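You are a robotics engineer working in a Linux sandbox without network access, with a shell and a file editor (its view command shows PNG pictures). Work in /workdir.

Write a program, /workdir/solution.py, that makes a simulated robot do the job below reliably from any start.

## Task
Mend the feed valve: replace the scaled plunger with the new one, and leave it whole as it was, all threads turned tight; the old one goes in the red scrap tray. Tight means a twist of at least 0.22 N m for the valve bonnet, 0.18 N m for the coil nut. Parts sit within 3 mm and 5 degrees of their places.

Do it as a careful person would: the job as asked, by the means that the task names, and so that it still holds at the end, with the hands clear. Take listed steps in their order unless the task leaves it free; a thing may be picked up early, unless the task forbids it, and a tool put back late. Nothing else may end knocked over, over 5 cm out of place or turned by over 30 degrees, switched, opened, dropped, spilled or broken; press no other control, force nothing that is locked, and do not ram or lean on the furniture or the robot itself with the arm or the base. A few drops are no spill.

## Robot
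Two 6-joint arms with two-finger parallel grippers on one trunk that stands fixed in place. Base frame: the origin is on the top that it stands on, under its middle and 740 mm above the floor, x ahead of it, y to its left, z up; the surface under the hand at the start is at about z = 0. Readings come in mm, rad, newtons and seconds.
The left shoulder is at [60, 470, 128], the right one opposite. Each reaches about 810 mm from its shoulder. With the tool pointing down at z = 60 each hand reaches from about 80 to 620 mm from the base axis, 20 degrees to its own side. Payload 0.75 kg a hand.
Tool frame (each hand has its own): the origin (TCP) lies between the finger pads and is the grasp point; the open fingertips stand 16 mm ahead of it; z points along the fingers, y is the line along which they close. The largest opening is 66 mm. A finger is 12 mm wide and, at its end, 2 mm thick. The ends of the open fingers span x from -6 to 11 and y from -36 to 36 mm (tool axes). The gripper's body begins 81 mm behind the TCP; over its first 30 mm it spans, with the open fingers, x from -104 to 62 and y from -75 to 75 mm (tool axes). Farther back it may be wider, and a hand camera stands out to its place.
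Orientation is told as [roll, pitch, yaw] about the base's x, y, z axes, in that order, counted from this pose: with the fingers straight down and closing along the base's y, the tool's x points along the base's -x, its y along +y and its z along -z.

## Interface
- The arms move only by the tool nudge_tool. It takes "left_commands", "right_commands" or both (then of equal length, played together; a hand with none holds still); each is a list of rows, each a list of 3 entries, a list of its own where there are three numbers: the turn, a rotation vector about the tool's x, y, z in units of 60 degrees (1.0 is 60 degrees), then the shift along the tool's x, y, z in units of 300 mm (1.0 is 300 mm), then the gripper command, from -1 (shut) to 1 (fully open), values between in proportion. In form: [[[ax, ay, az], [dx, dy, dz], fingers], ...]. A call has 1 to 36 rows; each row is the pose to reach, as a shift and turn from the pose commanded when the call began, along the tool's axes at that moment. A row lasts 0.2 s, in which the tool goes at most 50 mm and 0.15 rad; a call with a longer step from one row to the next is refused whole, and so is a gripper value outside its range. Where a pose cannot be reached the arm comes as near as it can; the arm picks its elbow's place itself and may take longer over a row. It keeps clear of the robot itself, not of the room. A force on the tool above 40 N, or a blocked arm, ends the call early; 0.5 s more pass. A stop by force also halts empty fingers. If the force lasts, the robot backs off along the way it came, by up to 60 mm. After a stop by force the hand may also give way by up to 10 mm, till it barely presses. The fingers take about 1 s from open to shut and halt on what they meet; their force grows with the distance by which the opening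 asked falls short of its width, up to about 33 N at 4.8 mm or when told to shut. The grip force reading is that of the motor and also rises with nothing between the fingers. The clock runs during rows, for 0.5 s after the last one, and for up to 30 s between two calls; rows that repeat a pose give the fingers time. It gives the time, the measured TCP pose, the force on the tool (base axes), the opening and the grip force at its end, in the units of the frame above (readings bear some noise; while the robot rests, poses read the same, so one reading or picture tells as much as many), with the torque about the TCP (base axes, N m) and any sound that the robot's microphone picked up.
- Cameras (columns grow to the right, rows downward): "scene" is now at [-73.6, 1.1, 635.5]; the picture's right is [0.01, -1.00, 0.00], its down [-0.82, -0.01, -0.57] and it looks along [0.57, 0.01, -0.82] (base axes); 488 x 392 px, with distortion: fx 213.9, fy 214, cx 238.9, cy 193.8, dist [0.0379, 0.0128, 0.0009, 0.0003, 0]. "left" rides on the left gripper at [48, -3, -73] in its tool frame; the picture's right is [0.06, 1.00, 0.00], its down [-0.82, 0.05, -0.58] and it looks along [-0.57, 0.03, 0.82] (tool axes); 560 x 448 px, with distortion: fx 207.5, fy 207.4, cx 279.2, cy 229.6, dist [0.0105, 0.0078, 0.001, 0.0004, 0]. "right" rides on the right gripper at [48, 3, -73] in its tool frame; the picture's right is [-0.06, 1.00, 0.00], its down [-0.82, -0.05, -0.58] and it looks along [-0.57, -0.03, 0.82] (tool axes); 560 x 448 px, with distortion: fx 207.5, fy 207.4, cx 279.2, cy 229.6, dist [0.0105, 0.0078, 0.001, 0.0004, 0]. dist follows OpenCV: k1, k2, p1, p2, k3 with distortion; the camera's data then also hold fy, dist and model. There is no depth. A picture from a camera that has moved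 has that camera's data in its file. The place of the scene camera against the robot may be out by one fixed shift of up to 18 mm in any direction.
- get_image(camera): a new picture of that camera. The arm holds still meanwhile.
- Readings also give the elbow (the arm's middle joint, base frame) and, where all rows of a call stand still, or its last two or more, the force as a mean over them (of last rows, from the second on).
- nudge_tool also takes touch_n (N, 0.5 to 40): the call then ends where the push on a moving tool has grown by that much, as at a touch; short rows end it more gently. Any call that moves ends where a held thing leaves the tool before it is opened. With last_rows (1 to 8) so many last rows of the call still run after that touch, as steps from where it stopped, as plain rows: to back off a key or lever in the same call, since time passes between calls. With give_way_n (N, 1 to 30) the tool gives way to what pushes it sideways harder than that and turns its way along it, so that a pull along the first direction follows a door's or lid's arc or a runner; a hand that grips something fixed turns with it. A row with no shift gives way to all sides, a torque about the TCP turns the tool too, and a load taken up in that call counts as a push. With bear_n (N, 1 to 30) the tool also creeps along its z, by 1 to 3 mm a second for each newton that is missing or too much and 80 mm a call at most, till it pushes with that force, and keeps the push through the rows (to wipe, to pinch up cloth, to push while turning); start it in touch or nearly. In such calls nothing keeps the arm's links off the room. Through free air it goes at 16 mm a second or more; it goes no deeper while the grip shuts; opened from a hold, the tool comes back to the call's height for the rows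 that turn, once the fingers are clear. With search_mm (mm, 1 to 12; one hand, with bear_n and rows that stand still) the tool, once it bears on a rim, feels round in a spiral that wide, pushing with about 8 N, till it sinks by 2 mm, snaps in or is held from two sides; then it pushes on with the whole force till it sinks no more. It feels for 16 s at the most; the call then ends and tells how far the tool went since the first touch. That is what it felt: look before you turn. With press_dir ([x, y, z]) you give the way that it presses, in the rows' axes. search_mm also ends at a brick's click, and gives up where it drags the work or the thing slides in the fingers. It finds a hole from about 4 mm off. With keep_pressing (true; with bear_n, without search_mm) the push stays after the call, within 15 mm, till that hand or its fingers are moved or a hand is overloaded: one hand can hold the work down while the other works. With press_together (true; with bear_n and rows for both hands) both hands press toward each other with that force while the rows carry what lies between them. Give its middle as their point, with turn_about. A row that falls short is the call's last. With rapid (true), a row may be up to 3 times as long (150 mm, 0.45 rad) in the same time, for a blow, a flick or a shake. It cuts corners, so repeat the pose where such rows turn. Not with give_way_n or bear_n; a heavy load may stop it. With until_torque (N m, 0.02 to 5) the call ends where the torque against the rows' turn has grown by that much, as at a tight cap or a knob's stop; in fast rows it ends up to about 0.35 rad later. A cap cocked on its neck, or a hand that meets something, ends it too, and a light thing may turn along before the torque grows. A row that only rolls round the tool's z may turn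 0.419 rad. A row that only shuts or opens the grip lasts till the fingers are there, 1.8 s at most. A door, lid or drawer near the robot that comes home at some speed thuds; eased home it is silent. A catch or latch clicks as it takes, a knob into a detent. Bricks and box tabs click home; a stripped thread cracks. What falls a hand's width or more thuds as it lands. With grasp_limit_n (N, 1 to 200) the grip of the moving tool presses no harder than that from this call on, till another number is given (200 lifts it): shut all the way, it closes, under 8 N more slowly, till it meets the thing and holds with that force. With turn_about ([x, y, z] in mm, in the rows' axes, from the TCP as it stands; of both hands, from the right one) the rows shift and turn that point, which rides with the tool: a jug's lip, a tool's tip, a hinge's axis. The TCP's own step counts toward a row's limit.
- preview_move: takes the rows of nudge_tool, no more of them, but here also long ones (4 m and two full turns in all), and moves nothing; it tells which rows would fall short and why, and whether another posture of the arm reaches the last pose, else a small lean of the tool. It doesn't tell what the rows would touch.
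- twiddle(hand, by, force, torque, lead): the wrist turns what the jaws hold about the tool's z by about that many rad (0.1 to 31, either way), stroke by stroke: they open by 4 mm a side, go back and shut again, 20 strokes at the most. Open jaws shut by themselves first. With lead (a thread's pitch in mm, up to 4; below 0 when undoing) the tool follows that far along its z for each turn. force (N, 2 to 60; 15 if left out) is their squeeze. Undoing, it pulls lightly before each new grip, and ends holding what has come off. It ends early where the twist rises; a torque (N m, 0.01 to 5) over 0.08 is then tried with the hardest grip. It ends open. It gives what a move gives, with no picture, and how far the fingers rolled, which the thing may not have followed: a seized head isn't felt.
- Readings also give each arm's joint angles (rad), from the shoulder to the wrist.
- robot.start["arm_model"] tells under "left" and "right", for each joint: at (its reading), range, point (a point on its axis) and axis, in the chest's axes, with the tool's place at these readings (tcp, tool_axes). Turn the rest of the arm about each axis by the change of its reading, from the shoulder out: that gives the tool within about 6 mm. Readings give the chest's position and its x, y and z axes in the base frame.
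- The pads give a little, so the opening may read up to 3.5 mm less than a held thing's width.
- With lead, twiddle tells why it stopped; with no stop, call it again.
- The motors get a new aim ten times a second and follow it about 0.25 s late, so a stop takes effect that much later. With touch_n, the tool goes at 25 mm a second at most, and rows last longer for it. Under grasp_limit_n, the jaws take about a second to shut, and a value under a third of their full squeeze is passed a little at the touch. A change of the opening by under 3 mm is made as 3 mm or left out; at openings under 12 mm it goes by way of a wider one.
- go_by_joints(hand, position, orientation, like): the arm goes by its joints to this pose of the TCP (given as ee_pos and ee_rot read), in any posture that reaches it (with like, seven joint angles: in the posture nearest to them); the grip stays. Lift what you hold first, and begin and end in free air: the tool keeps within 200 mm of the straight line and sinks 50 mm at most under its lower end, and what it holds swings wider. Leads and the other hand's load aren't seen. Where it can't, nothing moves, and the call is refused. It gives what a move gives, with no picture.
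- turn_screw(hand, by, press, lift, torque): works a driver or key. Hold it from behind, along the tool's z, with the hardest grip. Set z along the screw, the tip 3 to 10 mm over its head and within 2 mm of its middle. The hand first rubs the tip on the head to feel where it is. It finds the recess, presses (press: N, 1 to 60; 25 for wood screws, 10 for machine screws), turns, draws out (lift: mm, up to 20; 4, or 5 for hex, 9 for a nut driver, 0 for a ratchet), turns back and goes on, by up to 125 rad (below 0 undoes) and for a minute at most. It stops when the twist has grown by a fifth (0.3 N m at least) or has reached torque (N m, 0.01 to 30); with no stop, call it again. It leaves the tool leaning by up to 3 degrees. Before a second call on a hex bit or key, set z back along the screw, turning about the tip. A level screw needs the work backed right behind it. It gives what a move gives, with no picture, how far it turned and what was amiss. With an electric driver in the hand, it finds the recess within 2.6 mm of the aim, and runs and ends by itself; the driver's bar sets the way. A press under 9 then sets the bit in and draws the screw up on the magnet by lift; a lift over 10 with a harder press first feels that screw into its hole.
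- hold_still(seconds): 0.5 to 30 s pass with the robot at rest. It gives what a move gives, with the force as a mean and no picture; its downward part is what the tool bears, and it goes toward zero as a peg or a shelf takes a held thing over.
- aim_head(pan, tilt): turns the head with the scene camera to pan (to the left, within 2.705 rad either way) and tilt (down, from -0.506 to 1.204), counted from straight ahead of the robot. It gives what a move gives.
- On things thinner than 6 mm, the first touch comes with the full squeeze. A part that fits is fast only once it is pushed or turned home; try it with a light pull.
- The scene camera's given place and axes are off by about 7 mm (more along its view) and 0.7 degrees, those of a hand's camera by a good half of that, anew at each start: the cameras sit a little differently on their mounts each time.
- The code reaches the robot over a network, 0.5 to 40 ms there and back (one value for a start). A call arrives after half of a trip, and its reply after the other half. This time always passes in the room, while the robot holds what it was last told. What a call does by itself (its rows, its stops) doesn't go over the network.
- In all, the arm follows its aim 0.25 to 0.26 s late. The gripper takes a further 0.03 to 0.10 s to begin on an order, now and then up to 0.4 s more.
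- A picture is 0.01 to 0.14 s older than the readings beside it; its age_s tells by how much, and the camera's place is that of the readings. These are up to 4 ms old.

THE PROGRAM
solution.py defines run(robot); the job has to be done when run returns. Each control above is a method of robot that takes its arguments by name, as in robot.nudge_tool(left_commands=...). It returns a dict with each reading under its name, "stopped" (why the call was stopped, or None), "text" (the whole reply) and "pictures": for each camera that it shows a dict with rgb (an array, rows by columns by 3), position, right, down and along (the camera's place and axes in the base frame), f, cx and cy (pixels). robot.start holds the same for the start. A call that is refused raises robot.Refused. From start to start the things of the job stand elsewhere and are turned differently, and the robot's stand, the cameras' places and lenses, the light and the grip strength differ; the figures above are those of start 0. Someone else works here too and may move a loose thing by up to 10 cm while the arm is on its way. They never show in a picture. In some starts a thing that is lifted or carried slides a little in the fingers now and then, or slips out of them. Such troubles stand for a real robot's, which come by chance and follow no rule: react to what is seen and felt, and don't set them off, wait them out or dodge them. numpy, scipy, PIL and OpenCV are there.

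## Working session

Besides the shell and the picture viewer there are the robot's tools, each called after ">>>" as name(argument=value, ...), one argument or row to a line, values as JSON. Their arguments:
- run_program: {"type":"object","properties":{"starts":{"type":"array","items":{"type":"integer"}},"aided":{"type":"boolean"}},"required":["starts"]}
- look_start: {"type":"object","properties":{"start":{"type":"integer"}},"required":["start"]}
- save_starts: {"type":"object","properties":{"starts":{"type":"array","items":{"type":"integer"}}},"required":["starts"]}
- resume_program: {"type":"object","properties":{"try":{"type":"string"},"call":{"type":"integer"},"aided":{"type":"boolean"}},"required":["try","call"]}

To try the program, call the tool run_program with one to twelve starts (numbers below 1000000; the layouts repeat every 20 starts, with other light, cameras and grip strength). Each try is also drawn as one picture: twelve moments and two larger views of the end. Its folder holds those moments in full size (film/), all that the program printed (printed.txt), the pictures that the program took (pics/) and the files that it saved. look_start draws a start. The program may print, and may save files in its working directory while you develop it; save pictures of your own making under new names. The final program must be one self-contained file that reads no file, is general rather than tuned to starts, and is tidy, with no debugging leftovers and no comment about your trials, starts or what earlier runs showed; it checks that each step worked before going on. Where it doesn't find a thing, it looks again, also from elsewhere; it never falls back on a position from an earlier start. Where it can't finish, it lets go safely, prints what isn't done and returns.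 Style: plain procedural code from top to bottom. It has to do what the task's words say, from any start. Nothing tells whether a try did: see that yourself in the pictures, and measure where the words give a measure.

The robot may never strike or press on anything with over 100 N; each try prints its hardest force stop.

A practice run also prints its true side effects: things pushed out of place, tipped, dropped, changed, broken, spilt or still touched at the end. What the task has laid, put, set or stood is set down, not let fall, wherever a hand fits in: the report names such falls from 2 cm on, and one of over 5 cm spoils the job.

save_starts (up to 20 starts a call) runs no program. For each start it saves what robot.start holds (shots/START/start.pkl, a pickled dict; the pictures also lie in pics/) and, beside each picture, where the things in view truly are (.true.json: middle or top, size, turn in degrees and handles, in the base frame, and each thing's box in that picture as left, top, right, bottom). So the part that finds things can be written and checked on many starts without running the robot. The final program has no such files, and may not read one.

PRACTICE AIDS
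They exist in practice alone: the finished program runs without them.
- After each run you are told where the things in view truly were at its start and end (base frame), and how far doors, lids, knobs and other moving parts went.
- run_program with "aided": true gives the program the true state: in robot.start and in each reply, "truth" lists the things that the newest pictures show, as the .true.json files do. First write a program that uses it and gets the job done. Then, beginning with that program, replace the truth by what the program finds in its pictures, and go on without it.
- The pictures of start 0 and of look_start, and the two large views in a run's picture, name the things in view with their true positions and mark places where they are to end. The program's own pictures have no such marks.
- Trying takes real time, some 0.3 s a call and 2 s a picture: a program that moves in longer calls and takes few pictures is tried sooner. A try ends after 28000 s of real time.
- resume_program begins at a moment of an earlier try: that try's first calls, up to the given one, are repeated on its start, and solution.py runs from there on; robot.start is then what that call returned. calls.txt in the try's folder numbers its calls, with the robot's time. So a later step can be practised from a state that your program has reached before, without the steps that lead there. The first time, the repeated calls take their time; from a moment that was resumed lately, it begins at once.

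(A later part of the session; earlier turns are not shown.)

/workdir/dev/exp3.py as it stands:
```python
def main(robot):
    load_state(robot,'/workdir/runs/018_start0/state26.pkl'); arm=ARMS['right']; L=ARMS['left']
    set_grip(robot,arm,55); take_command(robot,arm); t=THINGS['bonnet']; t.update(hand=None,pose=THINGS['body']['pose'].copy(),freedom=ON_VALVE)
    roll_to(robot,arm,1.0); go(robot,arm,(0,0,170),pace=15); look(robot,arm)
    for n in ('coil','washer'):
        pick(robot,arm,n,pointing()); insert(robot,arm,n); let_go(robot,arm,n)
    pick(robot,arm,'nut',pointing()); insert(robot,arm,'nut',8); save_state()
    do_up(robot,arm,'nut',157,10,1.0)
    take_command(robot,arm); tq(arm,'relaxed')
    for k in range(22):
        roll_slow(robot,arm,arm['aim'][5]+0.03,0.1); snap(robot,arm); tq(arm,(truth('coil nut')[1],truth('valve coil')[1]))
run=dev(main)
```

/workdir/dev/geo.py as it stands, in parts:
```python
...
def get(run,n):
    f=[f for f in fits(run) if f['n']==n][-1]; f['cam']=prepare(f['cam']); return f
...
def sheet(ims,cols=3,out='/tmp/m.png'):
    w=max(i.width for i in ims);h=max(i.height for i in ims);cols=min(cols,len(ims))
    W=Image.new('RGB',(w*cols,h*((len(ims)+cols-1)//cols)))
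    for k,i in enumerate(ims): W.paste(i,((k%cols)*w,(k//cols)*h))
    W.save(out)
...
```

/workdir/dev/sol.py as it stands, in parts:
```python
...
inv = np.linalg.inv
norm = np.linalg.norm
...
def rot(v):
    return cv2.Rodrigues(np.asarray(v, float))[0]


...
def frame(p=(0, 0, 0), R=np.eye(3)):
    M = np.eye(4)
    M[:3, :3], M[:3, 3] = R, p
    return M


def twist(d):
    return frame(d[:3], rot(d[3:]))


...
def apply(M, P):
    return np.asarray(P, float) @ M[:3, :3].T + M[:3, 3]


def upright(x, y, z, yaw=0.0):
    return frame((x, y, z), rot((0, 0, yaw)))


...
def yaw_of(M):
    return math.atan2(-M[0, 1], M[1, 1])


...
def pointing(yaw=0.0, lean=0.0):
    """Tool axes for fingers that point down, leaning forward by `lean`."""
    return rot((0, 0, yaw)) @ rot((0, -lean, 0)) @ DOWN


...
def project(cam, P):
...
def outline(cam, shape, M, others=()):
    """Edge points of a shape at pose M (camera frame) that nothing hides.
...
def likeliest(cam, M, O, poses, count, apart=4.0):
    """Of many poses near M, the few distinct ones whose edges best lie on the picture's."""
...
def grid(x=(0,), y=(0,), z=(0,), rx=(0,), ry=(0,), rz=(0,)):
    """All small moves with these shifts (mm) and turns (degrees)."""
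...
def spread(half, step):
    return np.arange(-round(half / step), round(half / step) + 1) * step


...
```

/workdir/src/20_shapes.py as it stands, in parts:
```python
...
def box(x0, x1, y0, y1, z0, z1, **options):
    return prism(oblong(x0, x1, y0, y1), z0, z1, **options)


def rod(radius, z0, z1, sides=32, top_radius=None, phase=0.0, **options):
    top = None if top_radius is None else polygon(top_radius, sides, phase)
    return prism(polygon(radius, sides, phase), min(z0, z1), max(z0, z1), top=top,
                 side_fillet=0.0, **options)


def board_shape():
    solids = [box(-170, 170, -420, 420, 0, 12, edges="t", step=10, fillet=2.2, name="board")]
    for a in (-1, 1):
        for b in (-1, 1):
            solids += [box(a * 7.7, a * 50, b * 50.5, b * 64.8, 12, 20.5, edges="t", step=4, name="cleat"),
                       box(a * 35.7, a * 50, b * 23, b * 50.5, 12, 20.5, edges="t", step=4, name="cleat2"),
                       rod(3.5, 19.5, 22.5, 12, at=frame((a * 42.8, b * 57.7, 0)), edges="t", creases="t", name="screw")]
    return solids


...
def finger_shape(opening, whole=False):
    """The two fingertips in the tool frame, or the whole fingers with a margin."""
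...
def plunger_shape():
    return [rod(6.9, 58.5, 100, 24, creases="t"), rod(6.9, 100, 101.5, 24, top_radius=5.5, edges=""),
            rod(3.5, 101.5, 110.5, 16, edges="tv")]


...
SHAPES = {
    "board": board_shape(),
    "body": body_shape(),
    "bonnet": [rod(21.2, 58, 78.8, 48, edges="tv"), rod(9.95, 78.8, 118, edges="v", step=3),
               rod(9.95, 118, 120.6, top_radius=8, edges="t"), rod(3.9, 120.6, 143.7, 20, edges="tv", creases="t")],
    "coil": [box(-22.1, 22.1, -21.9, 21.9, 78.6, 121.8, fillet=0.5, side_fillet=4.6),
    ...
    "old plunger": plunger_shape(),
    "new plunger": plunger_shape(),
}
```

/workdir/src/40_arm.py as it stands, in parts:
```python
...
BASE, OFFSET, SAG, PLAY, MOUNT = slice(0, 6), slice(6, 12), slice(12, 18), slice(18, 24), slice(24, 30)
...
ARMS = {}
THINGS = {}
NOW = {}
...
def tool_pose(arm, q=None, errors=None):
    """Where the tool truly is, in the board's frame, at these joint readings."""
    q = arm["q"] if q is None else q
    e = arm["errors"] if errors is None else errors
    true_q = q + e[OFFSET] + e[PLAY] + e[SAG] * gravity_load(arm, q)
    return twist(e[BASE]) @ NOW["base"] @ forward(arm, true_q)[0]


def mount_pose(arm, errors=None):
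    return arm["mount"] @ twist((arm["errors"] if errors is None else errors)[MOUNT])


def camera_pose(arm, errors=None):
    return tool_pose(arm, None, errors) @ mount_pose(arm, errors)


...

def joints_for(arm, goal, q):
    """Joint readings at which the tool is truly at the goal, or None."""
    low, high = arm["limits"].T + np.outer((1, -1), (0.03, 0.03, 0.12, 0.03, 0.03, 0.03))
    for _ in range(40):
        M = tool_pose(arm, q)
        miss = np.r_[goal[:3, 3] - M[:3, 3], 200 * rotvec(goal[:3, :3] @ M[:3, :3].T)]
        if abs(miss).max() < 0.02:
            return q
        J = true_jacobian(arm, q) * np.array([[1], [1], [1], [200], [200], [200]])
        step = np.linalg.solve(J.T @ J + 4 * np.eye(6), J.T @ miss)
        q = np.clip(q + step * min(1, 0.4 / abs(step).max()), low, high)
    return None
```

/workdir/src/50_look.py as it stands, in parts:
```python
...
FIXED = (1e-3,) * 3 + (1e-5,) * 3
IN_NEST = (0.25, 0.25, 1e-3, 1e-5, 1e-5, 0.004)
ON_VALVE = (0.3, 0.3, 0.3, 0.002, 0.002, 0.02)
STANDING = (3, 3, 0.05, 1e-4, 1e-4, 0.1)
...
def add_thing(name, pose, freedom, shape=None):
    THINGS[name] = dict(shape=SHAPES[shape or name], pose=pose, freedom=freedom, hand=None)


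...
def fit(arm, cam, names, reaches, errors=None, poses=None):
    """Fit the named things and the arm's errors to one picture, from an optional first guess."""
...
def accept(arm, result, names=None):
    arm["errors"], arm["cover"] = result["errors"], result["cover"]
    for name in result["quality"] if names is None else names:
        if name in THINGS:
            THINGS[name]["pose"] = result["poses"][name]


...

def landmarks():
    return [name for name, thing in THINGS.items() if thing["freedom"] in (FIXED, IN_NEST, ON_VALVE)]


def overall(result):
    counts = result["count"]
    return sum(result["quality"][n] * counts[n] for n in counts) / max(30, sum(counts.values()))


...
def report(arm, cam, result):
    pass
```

```bash
cd /workdir && head -52 runs/020_start0/printed.txt | cut -c1-150
```

```text
[5] look True 0.71
[8] see coil q 1.00 1.00 moved [-0.93  0.3  -0.  ] turn [0.   0.   0.02]
[10] see coil q 0.96 0.97 moved [-0.01 -0.15 -0.  ] turn [-0.   -0.    0.03]
[12] shut tcp [ -59.1 -300.1   36.8] tilt [ 0.1 -0. ] yaw 0 w 43.4 gf 32.7 F [0.0, 0.9, 6.5] T 0.01
[13] see coil q 0.97 0.98 moved [-0.32 -0.48  0.05] turn [ 0.07 -0.29 -0.17]
[15] see coil q 0.95 0.74 moved [-0.02  0.01 -0.04] turn [ 0.05 -0.01  0.06]
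[23] see coil q 0.97 0.71 moved [-0.01 -0.02  0.01] turn [-0.05 -0.02  0.  ]
[24] hover coil bottom [ -0.1  -0.9 149.3] tilt [0.2 0.2] F [-1.3, -0.6, -5.7]
[25] ([359.0, -22.0, 170.0], -90.0, 1)
[26] in coil bottom [  0.6  -0.2 136.1] tilt [-0.2 -0.3] F [10.5, 14.2, 2.3]
[27] down coil bottom [ 1.   0.1 79.5] tilt [-0.  -0.1] F [4.8, 4.7, 10.0]
[28] ([360.0, -20.0, 101.0], -90.0, 1)
[31] ([359.0, -20.0, 101.0], -90.0, 0)
[34] see washer q 0.98 0.99 moved [-0.11 -0.45 -0.  ] turn [ 0.    0.   -0.75]
[36] see washer q 0.88 0.90 moved [-0.26 -0.06 -0.  ] turn [-0.    0.    3.11]
[42] shut tcp [  59.4 -211.2   28.8] tilt [-0.4 -0.4] yaw 0 w 34.5 gf 33.1 F [-0.1, -0.9, 4.3] T 0.0
[43] see washer q 0.88 0.90 moved [-0.3  -1.17  0.54] turn [0.45 0.08 0.04]
[45] see washer q 0.98 0.78 moved [ 0.41  0.07 -0.31] turn [-0.1  -0.17  0.08]
[51] see washer q 1.00 0.78 moved [ 0.02  0.02 -0.03] turn [-0.08  0.    0.07]
[56] hover washer bottom [ -0.3  -0.5 148.1] tilt [0.3 0.3] F [-1.1, -2.9, 0.8]
[57] ([355.0, -20.0, 152.0], -83.0, 1)
[58] in washer bottom [  0.4   0.6 135.9] tilt [ 0.  -0.1] F [10.0, 14.0, 3.7]
[59] down washer bottom [  0.8  -0.4 121.5] tilt [-0.2 -0.1] F [4.0, 4.7, -0.4]
[60] ([356.0, -20.0, 126.0], -84.0, 0)
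[63] ([356.0, -20.0, 126.0], -84.0, 0)
[66] see nut q 0.93 0.85 moved [ 0.64 -0.64 -0.  ] turn [0.   0.   1.06]
[68] see nut q 0.78 0.73 moved [-0.07 -0.3  -0.  ] turn [ 0.   -0.   -0.75]
[70] shut tcp [  61.4 -131.3   32.3] tilt [-0.3 -0.3] yaw -0 w 26.2 gf 33.2 F [1.6, 1.8, 1.0] T -0.01
[71] see nut q 0.88 0.73 moved [-0.71 -0.85  0.15] turn [ 0.29  0.2  -0.  ]
[73] see nut q 0.95 0.80 moved [-0.14 -0.1   0.49] turn [0.01 0.08 0.  ]
[79] see nut q 1.00 0.83 moved [-0.03  0.03  0.06] turn [-0.03  0.01  0.  ]
[79] hover nut bottom [  0.4   0.1 148.2] tilt [-0.1 -0. ] F [5.7, 7.7, -0.1]
[80] ([355.0, -19.0, 157.0], 131.0, 1)
[81] in nut bottom [  0.3  -0.1 137.5] tilt [-0.2 -0.2] F [10.0, 14.3, 3.6]
[82] down nut bottom [  0.7  -0.3 137.5] tilt [-0.3 -0.1] F [-4.0, -7.1, 0.4]
[83] ([355.0, -20.0, 145.0], 130.0, 0)
[83] saved
[84]  roll 2.585 lag 0.015 T 0.12 z 157.2 w 26.2 [5.5, 6.8, 7.2]
[85] ([355.0, -20.0, 144.0], 42.0, 0)
[90]  roll 2.594 lag 0.006 T 0.07 z 156.1 w 26.2 [-1.6, -3.0, -1.3]
[91] ([354.0, -20.0, 143.0], 105.0, 0)
[96]  roll 2.592 lag 0.008 T 0.07 z 152.9 w 26.2 [-5.4, -10.7, 0.9]
[97] ([355.0, -20.0, 142.0], 166.0, 0)
[102]  roll 2.592 lag 0.008 T 0.07 z 154.5 w 26.4 [-1.7, -0.6, -4.4]
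[103] ([355.0, -20.0, 141.0], -132.0, 0)
[108]  roll 2.590 lag 0.010 T 0.06 z 152.5 w 26.7 [-6.2, -10.7, -0.2]
[109] ([355.0, -20.0, 140.0], -68.0, 0)
[114]  roll 2.590 lag 0.010 T 0.16 z 151.8 w 26.9 [-1.4, -1.5, -3.0]
[115] ([355.0, -21.0, 139.0], -6.0, 0)
[120]  roll 2.592 lag 0.008 T 0.12 z 147.7 w 26.9 [-0.7, -4.0, 1.5]
[121] ([355.0, -20.0, 138.0], 57.0, 0)
[126]  roll 2.587 lag 0.013 T 0.22 z 150.6 w 26.9 [8.3, 11.7, 3.1]
```

View /workdir/runs/020_start0/film.png

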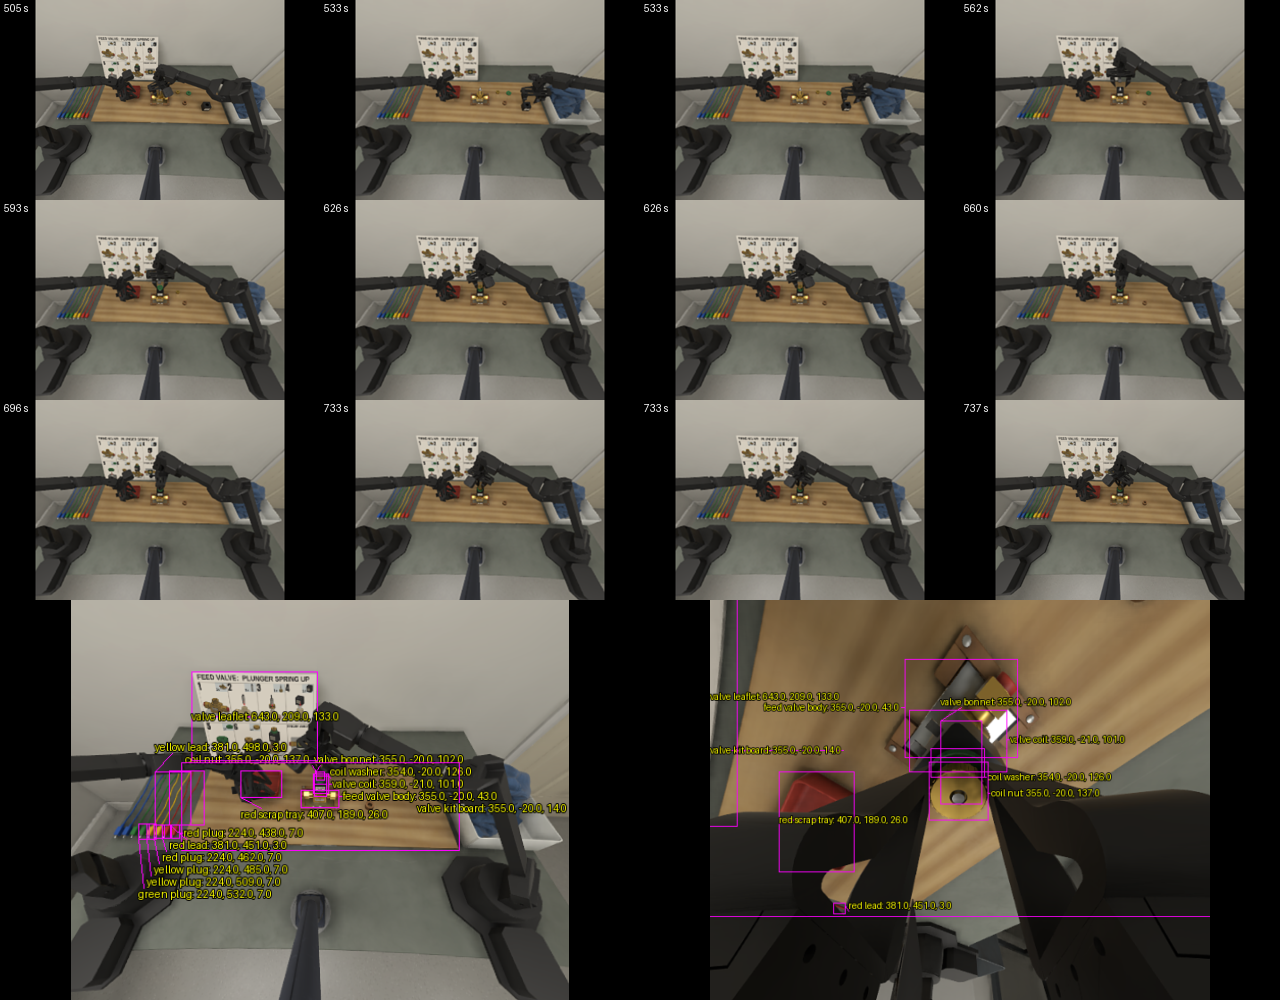

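```bash
cd /workdir && python3 - <<'E'
s=open('/workdir/src/20_shapes.py').read()
s=s.replace('''    "new plunger": plunger_shape(),
}
''','''    "new plunger": plunger_shape(),
    "tray": [box(-50, 50, -65, 65, 12, 40, edges="")],
}

# bottom: its lowest point; grip: the height of the TCP that holds it; off: how far its axis then
# lies along the tool's x; entry: the top of what it goes onto or into; face: colour, height and
# radii of its upper face. Threaded parts: their travel (mm), turn (rad) and twist when tight (N m).
PARTS = {
    "nut": dict(bottom=129.7, width=28.3, grip=149.5, off=0, entry=145, face=("brass", 143.5, 6, 12.5),
                travel=7.8, turn=39.0, tight=0.18),
    "washer": dict(bottom=121.8, width=36, grip=139.7, off=3, entry=145, face=("green", 129.4, 7, 16)),
    "coil": dict(bottom=78.6, width=44, grip=103, off=4, entry=145, face=("black", 121.8, 12, 20)),
    "bonnet": dict(bottom=58, width=43, grip=79, off=0, entry=111, face=("brass", 78.8, 13, 19.5),
                   travel=6.0, turn=18.8, tight=0.22),
    "old plunger": dict(bottom=58.5, width=14, grip=99, off=4, entry=74, face=("steel", 102, 0, 6)),
    "new plunger": dict(bottom=58.5, width=14, grip=99, off=4, entry=74, face=("steel", 102, 0, 6)),
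}
BOARD_TOP, TRAY_FLOOR = 12.0, 16.0
''')
s=s.replace('''name="screw")]
    return solids''','''name="screw")]
    return solids + [rod(14.9, 12, 26.8, at=frame((-30, -170, 0)), edges="")]''')
open('/workdir/src/20_shapes.py','w').write(s)

s=open('/workdir/src/40_arm.py').read()
s=s.replace('''def joints_for(arm''','''def shoulder(arm):
    return apply(twist(arm["errors"][BASE]) @ NOW["base"], arm["points"][1])


def reaching(arm, p):
    """The direction from the shoulder to a point, and the least lean of the tool that reaches it with ease."""
    d = np.asarray(p, float) - shoulder(arm)
    lean = 0.0
    while lean < 1.2 and math.hypot(norm(d[:2]) - 200 * math.sin(lean), d[2] + 200 * math.cos(lean)) > 572:
        lean += 0.02
    return math.atan2(d[1], d[0]), lean


def hovering(arm, p, yaw=0.0):
    """A tool pose at this point, as nearly upright as the arm's reach allows."""
    outward, lean = reaching(arm, p)
    return frame(p, pointing(outward, lean) @ rot((0, 0, outward - yaw)))


def joints_for(arm''')
open('/workdir/src/40_arm.py','w').write(s)
E
cat > src/55_find.py <<'E'
# ---------------------------------------------------------------- finding loose things
# The picture is laid onto a level plane over the board, where a part's upper
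# face shows as a ring of its colour. The edge fit then confirms and refines it.

CELL = 1.5
PLANE = np.stack(np.meshgrid(spread(260, CELL), spread(500, CELL), indexing="ij"), -1)
ON_BOARD = (abs(PLANE) < (166, 416)).all(2)
BY_VALVE = (abs(PLANE) < (53, 68)).all(2)


def laid_flat(arm, cam, z):
    """Redness, yellowness and brightness over the plane at height z, and where the plane is in view."""
    if "tints" not in cam:
        x = np.log(cv2.GaussianBlur(cam["rgb"].astype(np.float32), (0, 0), 0.7) + 4)
        cam["tints"] = np.dstack([x[..., 0] - x[..., 1], x[..., 1] - x[..., 2], x[..., :2].mean(2)])
        cam["free"] = free_view(arm, cam)
    P = apply(inv(camera_pose(arm)), np.dstack([PLANE, np.full(PLANE.shape[:2], z)]))
    u, v = project(cam, P).astype(np.float32).transpose(2, 0, 1)
    seen = (cv2.remap(cam["free"], u, v, cv2.INTER_NEAREST) > 0) & (P[..., 2] > 0.5 * norm(P, axis=2))
    return cv2.remap(cam["tints"], u, v, cv2.INTER_LINEAR), seen


def free_view(arm, cam):
    """The part of the picture that the gripper and its load leave free."""
    free = np.full(cam["rgb"].shape[:2], 1, np.uint8)
    from_tool = inv(mount_pose(arm))
    y = arm["width"] / 2 - 1.5
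    for b in (-1, 1):
        corners = [(10, b * y, 18), (-3, b * y, 18), (-18, b * y, -62), (30, b * y, -55),
                   (10, b * (y + 8), 18), (22, b * (y + 90), -40), (-18, b * (y + 60), -62)]
        cv2.fillConvexPoly(free, cv2.convexHull(project(cam, apply(from_tool, corners)).astype(np.int32)), 0)
    if arm["holds"]:
        thing = THINGS[arm["holds"]]
        P = apply(from_tool @ thing["pose"], np.vstack([solid["E"][:, :3] for solid in thing["shape"]]))
        cv2.fillConvexPoly(free, cv2.convexHull(project(cam, P).astype(np.int32)), 0)
    return cv2.erode(free, np.ones((5, 5)))


def colour_map(arm, cam, colour, z):
    """How much each cell of the plane at height z has this colour, judged against the board's wood."""
    if "wood" not in cam:
        tints, seen = laid_flat(arm, cam, BOARD_TOP)
        some = tints[seen & ON_BOARD & (tints[..., 0] > 0.1) & (tints[..., 0] < 0.5)]
        cam["wood"] = np.median(some, 0) if len(some) > 100 else np.array([0.24, 0.42, 4.7])
    tints, seen = laid_flat(arm, cam, z)
    red, yellow, light = (tints - cam["wood"]).transpose(2, 0, 1)

    def above(x, low, high):
        return np.clip((x - low) / (high - low), 0, 1)

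    pale = above(-red - yellow, 0.2, 0.42) * above(red, -0.55, -0.4)
    maps = {"brass": above(yellow, 0.12, 0.32) * above(-red, -0.3, -0.18),
            "green": above(-red, 0.42, 0.6),
            "red": above(red, 0.35, 0.6),
            "steel": pale * above(light, -1.3, -0.8),
            "black": pale * above(-light, 0.6, 1.0)}
    maps["other"] = np.max(list(maps.values()), 0)
    return maps[colour].astype(np.float32), seen


def ring_mean(values, seen, inner, outer):
    """The mean over a ring round each cell, and the share of that ring that is in view."""
    r = np.hypot(*np.meshgrid(*[spread(outer, CELL)] * 2))
    ring = ((r >= inner) & (r <= outer)).astype(np.float32)
    share = cv2.filter2D(seen.astype(np.float32), -1, ring / ring.sum())
    return cv2.filter2D(values * seen, -1, ring / ring.sum()) / np.maximum(share, 0.05), share


def standing(name, x, y, yaw=0.0, floor=BOARD_TOP):
    return upright(x, y, floor - PARTS[name]["bottom"], yaw)


def face_scores(arm, cam, name):
    """For each cell of the board, how much it looks as if the part stood there."""
    colour, z, inner, outer = PARTS[name]["face"]
    values, seen = colour_map(arm, cam, colour, z - PARTS[name]["bottom"] + BOARD_TOP)
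    inside, share = ring_mean(values, seen, inner, outer)
    gap = 12 if name == "coil" else 4
    around = ring_mean(values, seen, outer + gap, outer + gap + 5)[0]
    middle = ring_mean(values, seen, 0, 7)[0] if name == "bonnet" else 0
    return (inside - around - 0.3 * middle) * (share > 0.6) * (ON_BOARD & ~BY_VALVE)


def spot(arm, cam, name, near, radius):
    """Find the part standing on the board within this radius of a point. Tells whether it is there."""
    thing = THINGS[name]
    scores = face_scores(arm, cam, name) * (norm(PLANE - near, axis=2) < radius)
    for _ in range(4):
        best = np.unravel_index(scores.argmax(), scores.shape)
        if scores[best] < 0.3:
            break
        guess = standing(name, *PLANE[best], yaw_of(thing["pose"]))
        if name == "coil":
            M = inv(camera_pose(arm)) @ guess
            moves = grid(spread(6, 1.5), spread(6, 1.5), rz=spread(45, 3))
            guess = camera_pose(arm) @ likeliest(cam, M, outline(cam, thing["shape"], M), M @ moves, 1)[0]
        result = fit(arm, cam, fixtures(arm) + [name], (3, 2, 1.5, 1, 1), poses={name: guess})
        result["score"] = scores[best]
        report(arm, cam, result)
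        if result["quality"][name] > (0.25 if "plunger" in name else 0.5):
            accept(arm, result)
            return True
        scores[norm(PLANE - PLANE[best], axis=2) < 12] = 0
    return False


def spot_tray(arm, cam):
    """Find the middle of the tray's floor. Tells whether enough of the tray is in view."""
    inside = np.ones(PLANE.shape[:2], bool)
    for z in (TRAY_FLOOR, 40):
        values, seen = colour_map(arm, cam, "red", z)
        inside &= (values > 0.5) & seen
    inside = cv2.morphologyEx(inside.astype(np.uint8), cv2.MORPH_CLOSE, np.ones((5, 5)))
    depth = cv2.distanceTransform(inside, cv2.DIST_L2, 5) * CELL
    if depth.max() < 36:
        return False
    middle = PLANE[depth > depth.max() - 3].mean(0)
    add_thing("tray", upright(*middle, 0), STANDING)
    return True


def is_bare(arm, cam, xy):
    """Whether the board is seen to be empty round this point."""
    for z in (BOARD_TOP, 55):
        values, seen = colour_map(arm, cam, "other", z)
        near = (norm(PLANE - xy, axis=2) < 38) & seen & ON_BOARD
        if (values[near] > 0.6).sum() * CELL ** 2 > 40:
            return False
    return True


E
python3 - <<'E'
s=open('/workdir/src/50_look.py').read()
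s=s.replace('''def landmarks():
    return [name for name, thing in THINGS.items() if thing["freedom"] in (FIXED, IN_NEST, ON_VALVE)]
''','''def landmarks():
    return [name for name, thing in THINGS.items() if thing["freedom"] in (FIXED, IN_NEST, ON_VALVE)]


def fixtures(arm):
    """The landmarks, where the camera is near enough to the valve to see them well."""
    return landmarks() if norm(tool_pose(arm)[:2, 3]) < 260 else ["board"]
''')
open('/workdir/src/50_look.py','w').write(s)
E
./mk.sh dev/lib1.py dev/exp3.py; cat > /tmp/t.py <<'E'
exec(open('/workdir/dev/geo.py').read())
def setup(f):
    ARMS.clear(); THINGS.clear(); ARMS[f['hand']]=arm=dict(f['arm']); NOW['base']=f['base']; arm['errors']=f['errors']
    for k,v in f['things'].items(): THINGS[k]=dict(v,shape=SHAPES[k])
    NOW["fingers"], NOW["tips"] = finger_shape(arm["width"], whole=True), finger_shape(arm["width"]); return arm
ims=[]
import time
for n in (21,36,39,48,60):
    f=get('016_start0',n+2 if n==21 else n); arm=setup(f); cam=f['cam']
    out=[]
    for name in ('new plunger','nut','washer','coil','bonnet'):
        t=time.time(); S=face_scores(arm,cam,name); top=[]
        for k in range(2):
            b=np.unravel_index(S.argmax(),S.shape); top.append('%.2f@%d,%d'%(S[b],*PLANE[b])); S[norm(PLANE-PLANE[b],axis=2)<15]=0
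        out.append(name+' '+' '.join(top))
    print(n,out,spot_tray(arm,cam) and THINGS['tray']['pose'][:2,3],cam['wood'],time.time()-t)
    ims.append(Image.fromarray((cam['rgb']*(0.5+0.5*cam['free'][...,None])*1.3+(1-cam['free'][...,None])*np.array([0,0,60])).clip(0,255).astype(np.uint8)).rotate(180))
sheet(ims,3)
E
python3 /tmp/t.py
```

```text
21 ['new plunger 0.56@139,151 0.48@139,225', 'nut 0.06@-39,84 0.05@-51,75', 'washer 0.00@-259,-499 0.00@-259,-499', 'coil 0.16@153,235 0.14@154,132', 'bonnet 0.04@-34,100 0.03@-54,78'] False [0.21 0.38 4.72] 0.18457674980163574
36 ['new plunger 0.93@-84,-216 0.51@-40,-375', 'nut 0.95@57,-130 0.23@43,-204', 'washer 1.00@54,-210 0.24@69,-208', 'coil 0.96@-63,-297 0.49@-64,-282', 'bonnet 0.14@52,-136 0.13@54,-121'] False [0.24 0.39 4.75] 0.15424847602844238
39 ['new plunger 0.96@-85,-217 0.69@67,-309', 'nut 0.81@57,-133 0.47@33,-291', 'washer 1.00@54,-211 0.20@69,-210', 'coil 0.57@-75,-298 0.39@-90,-297', 'bonnet 0.47@46,-132 0.36@37,-294'] False [0.24 0.39 4.88] 0.22394275665283203
48 ['new plunger 0.66@57,-319 0.60@22,-69', 'nut 1.00@60,-130 0.52@43,-286', 'washer 1.00@57,-210 0.13@72,-223', 'coil 0.03@121,-211 0.03@148,-205', 'bonnet 0.40@52,-300 0.37@48,-285'] False [0.24 0.4  4.76] 0.21686482429504395
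60 ['new plunger 0.94@-84,-217 0.92@69,-306', 'nut 0.94@57,-132 0.68@43,-286', 'washer 1.00@55,-210 0.16@70,-211', 'coil 0.98@-63,-297 0.38@-45,-300', 'bonnet 0.38@48,-126 0.31@43,-289'] False [0.24 0.39 4.85] 0.2022404670715332
```

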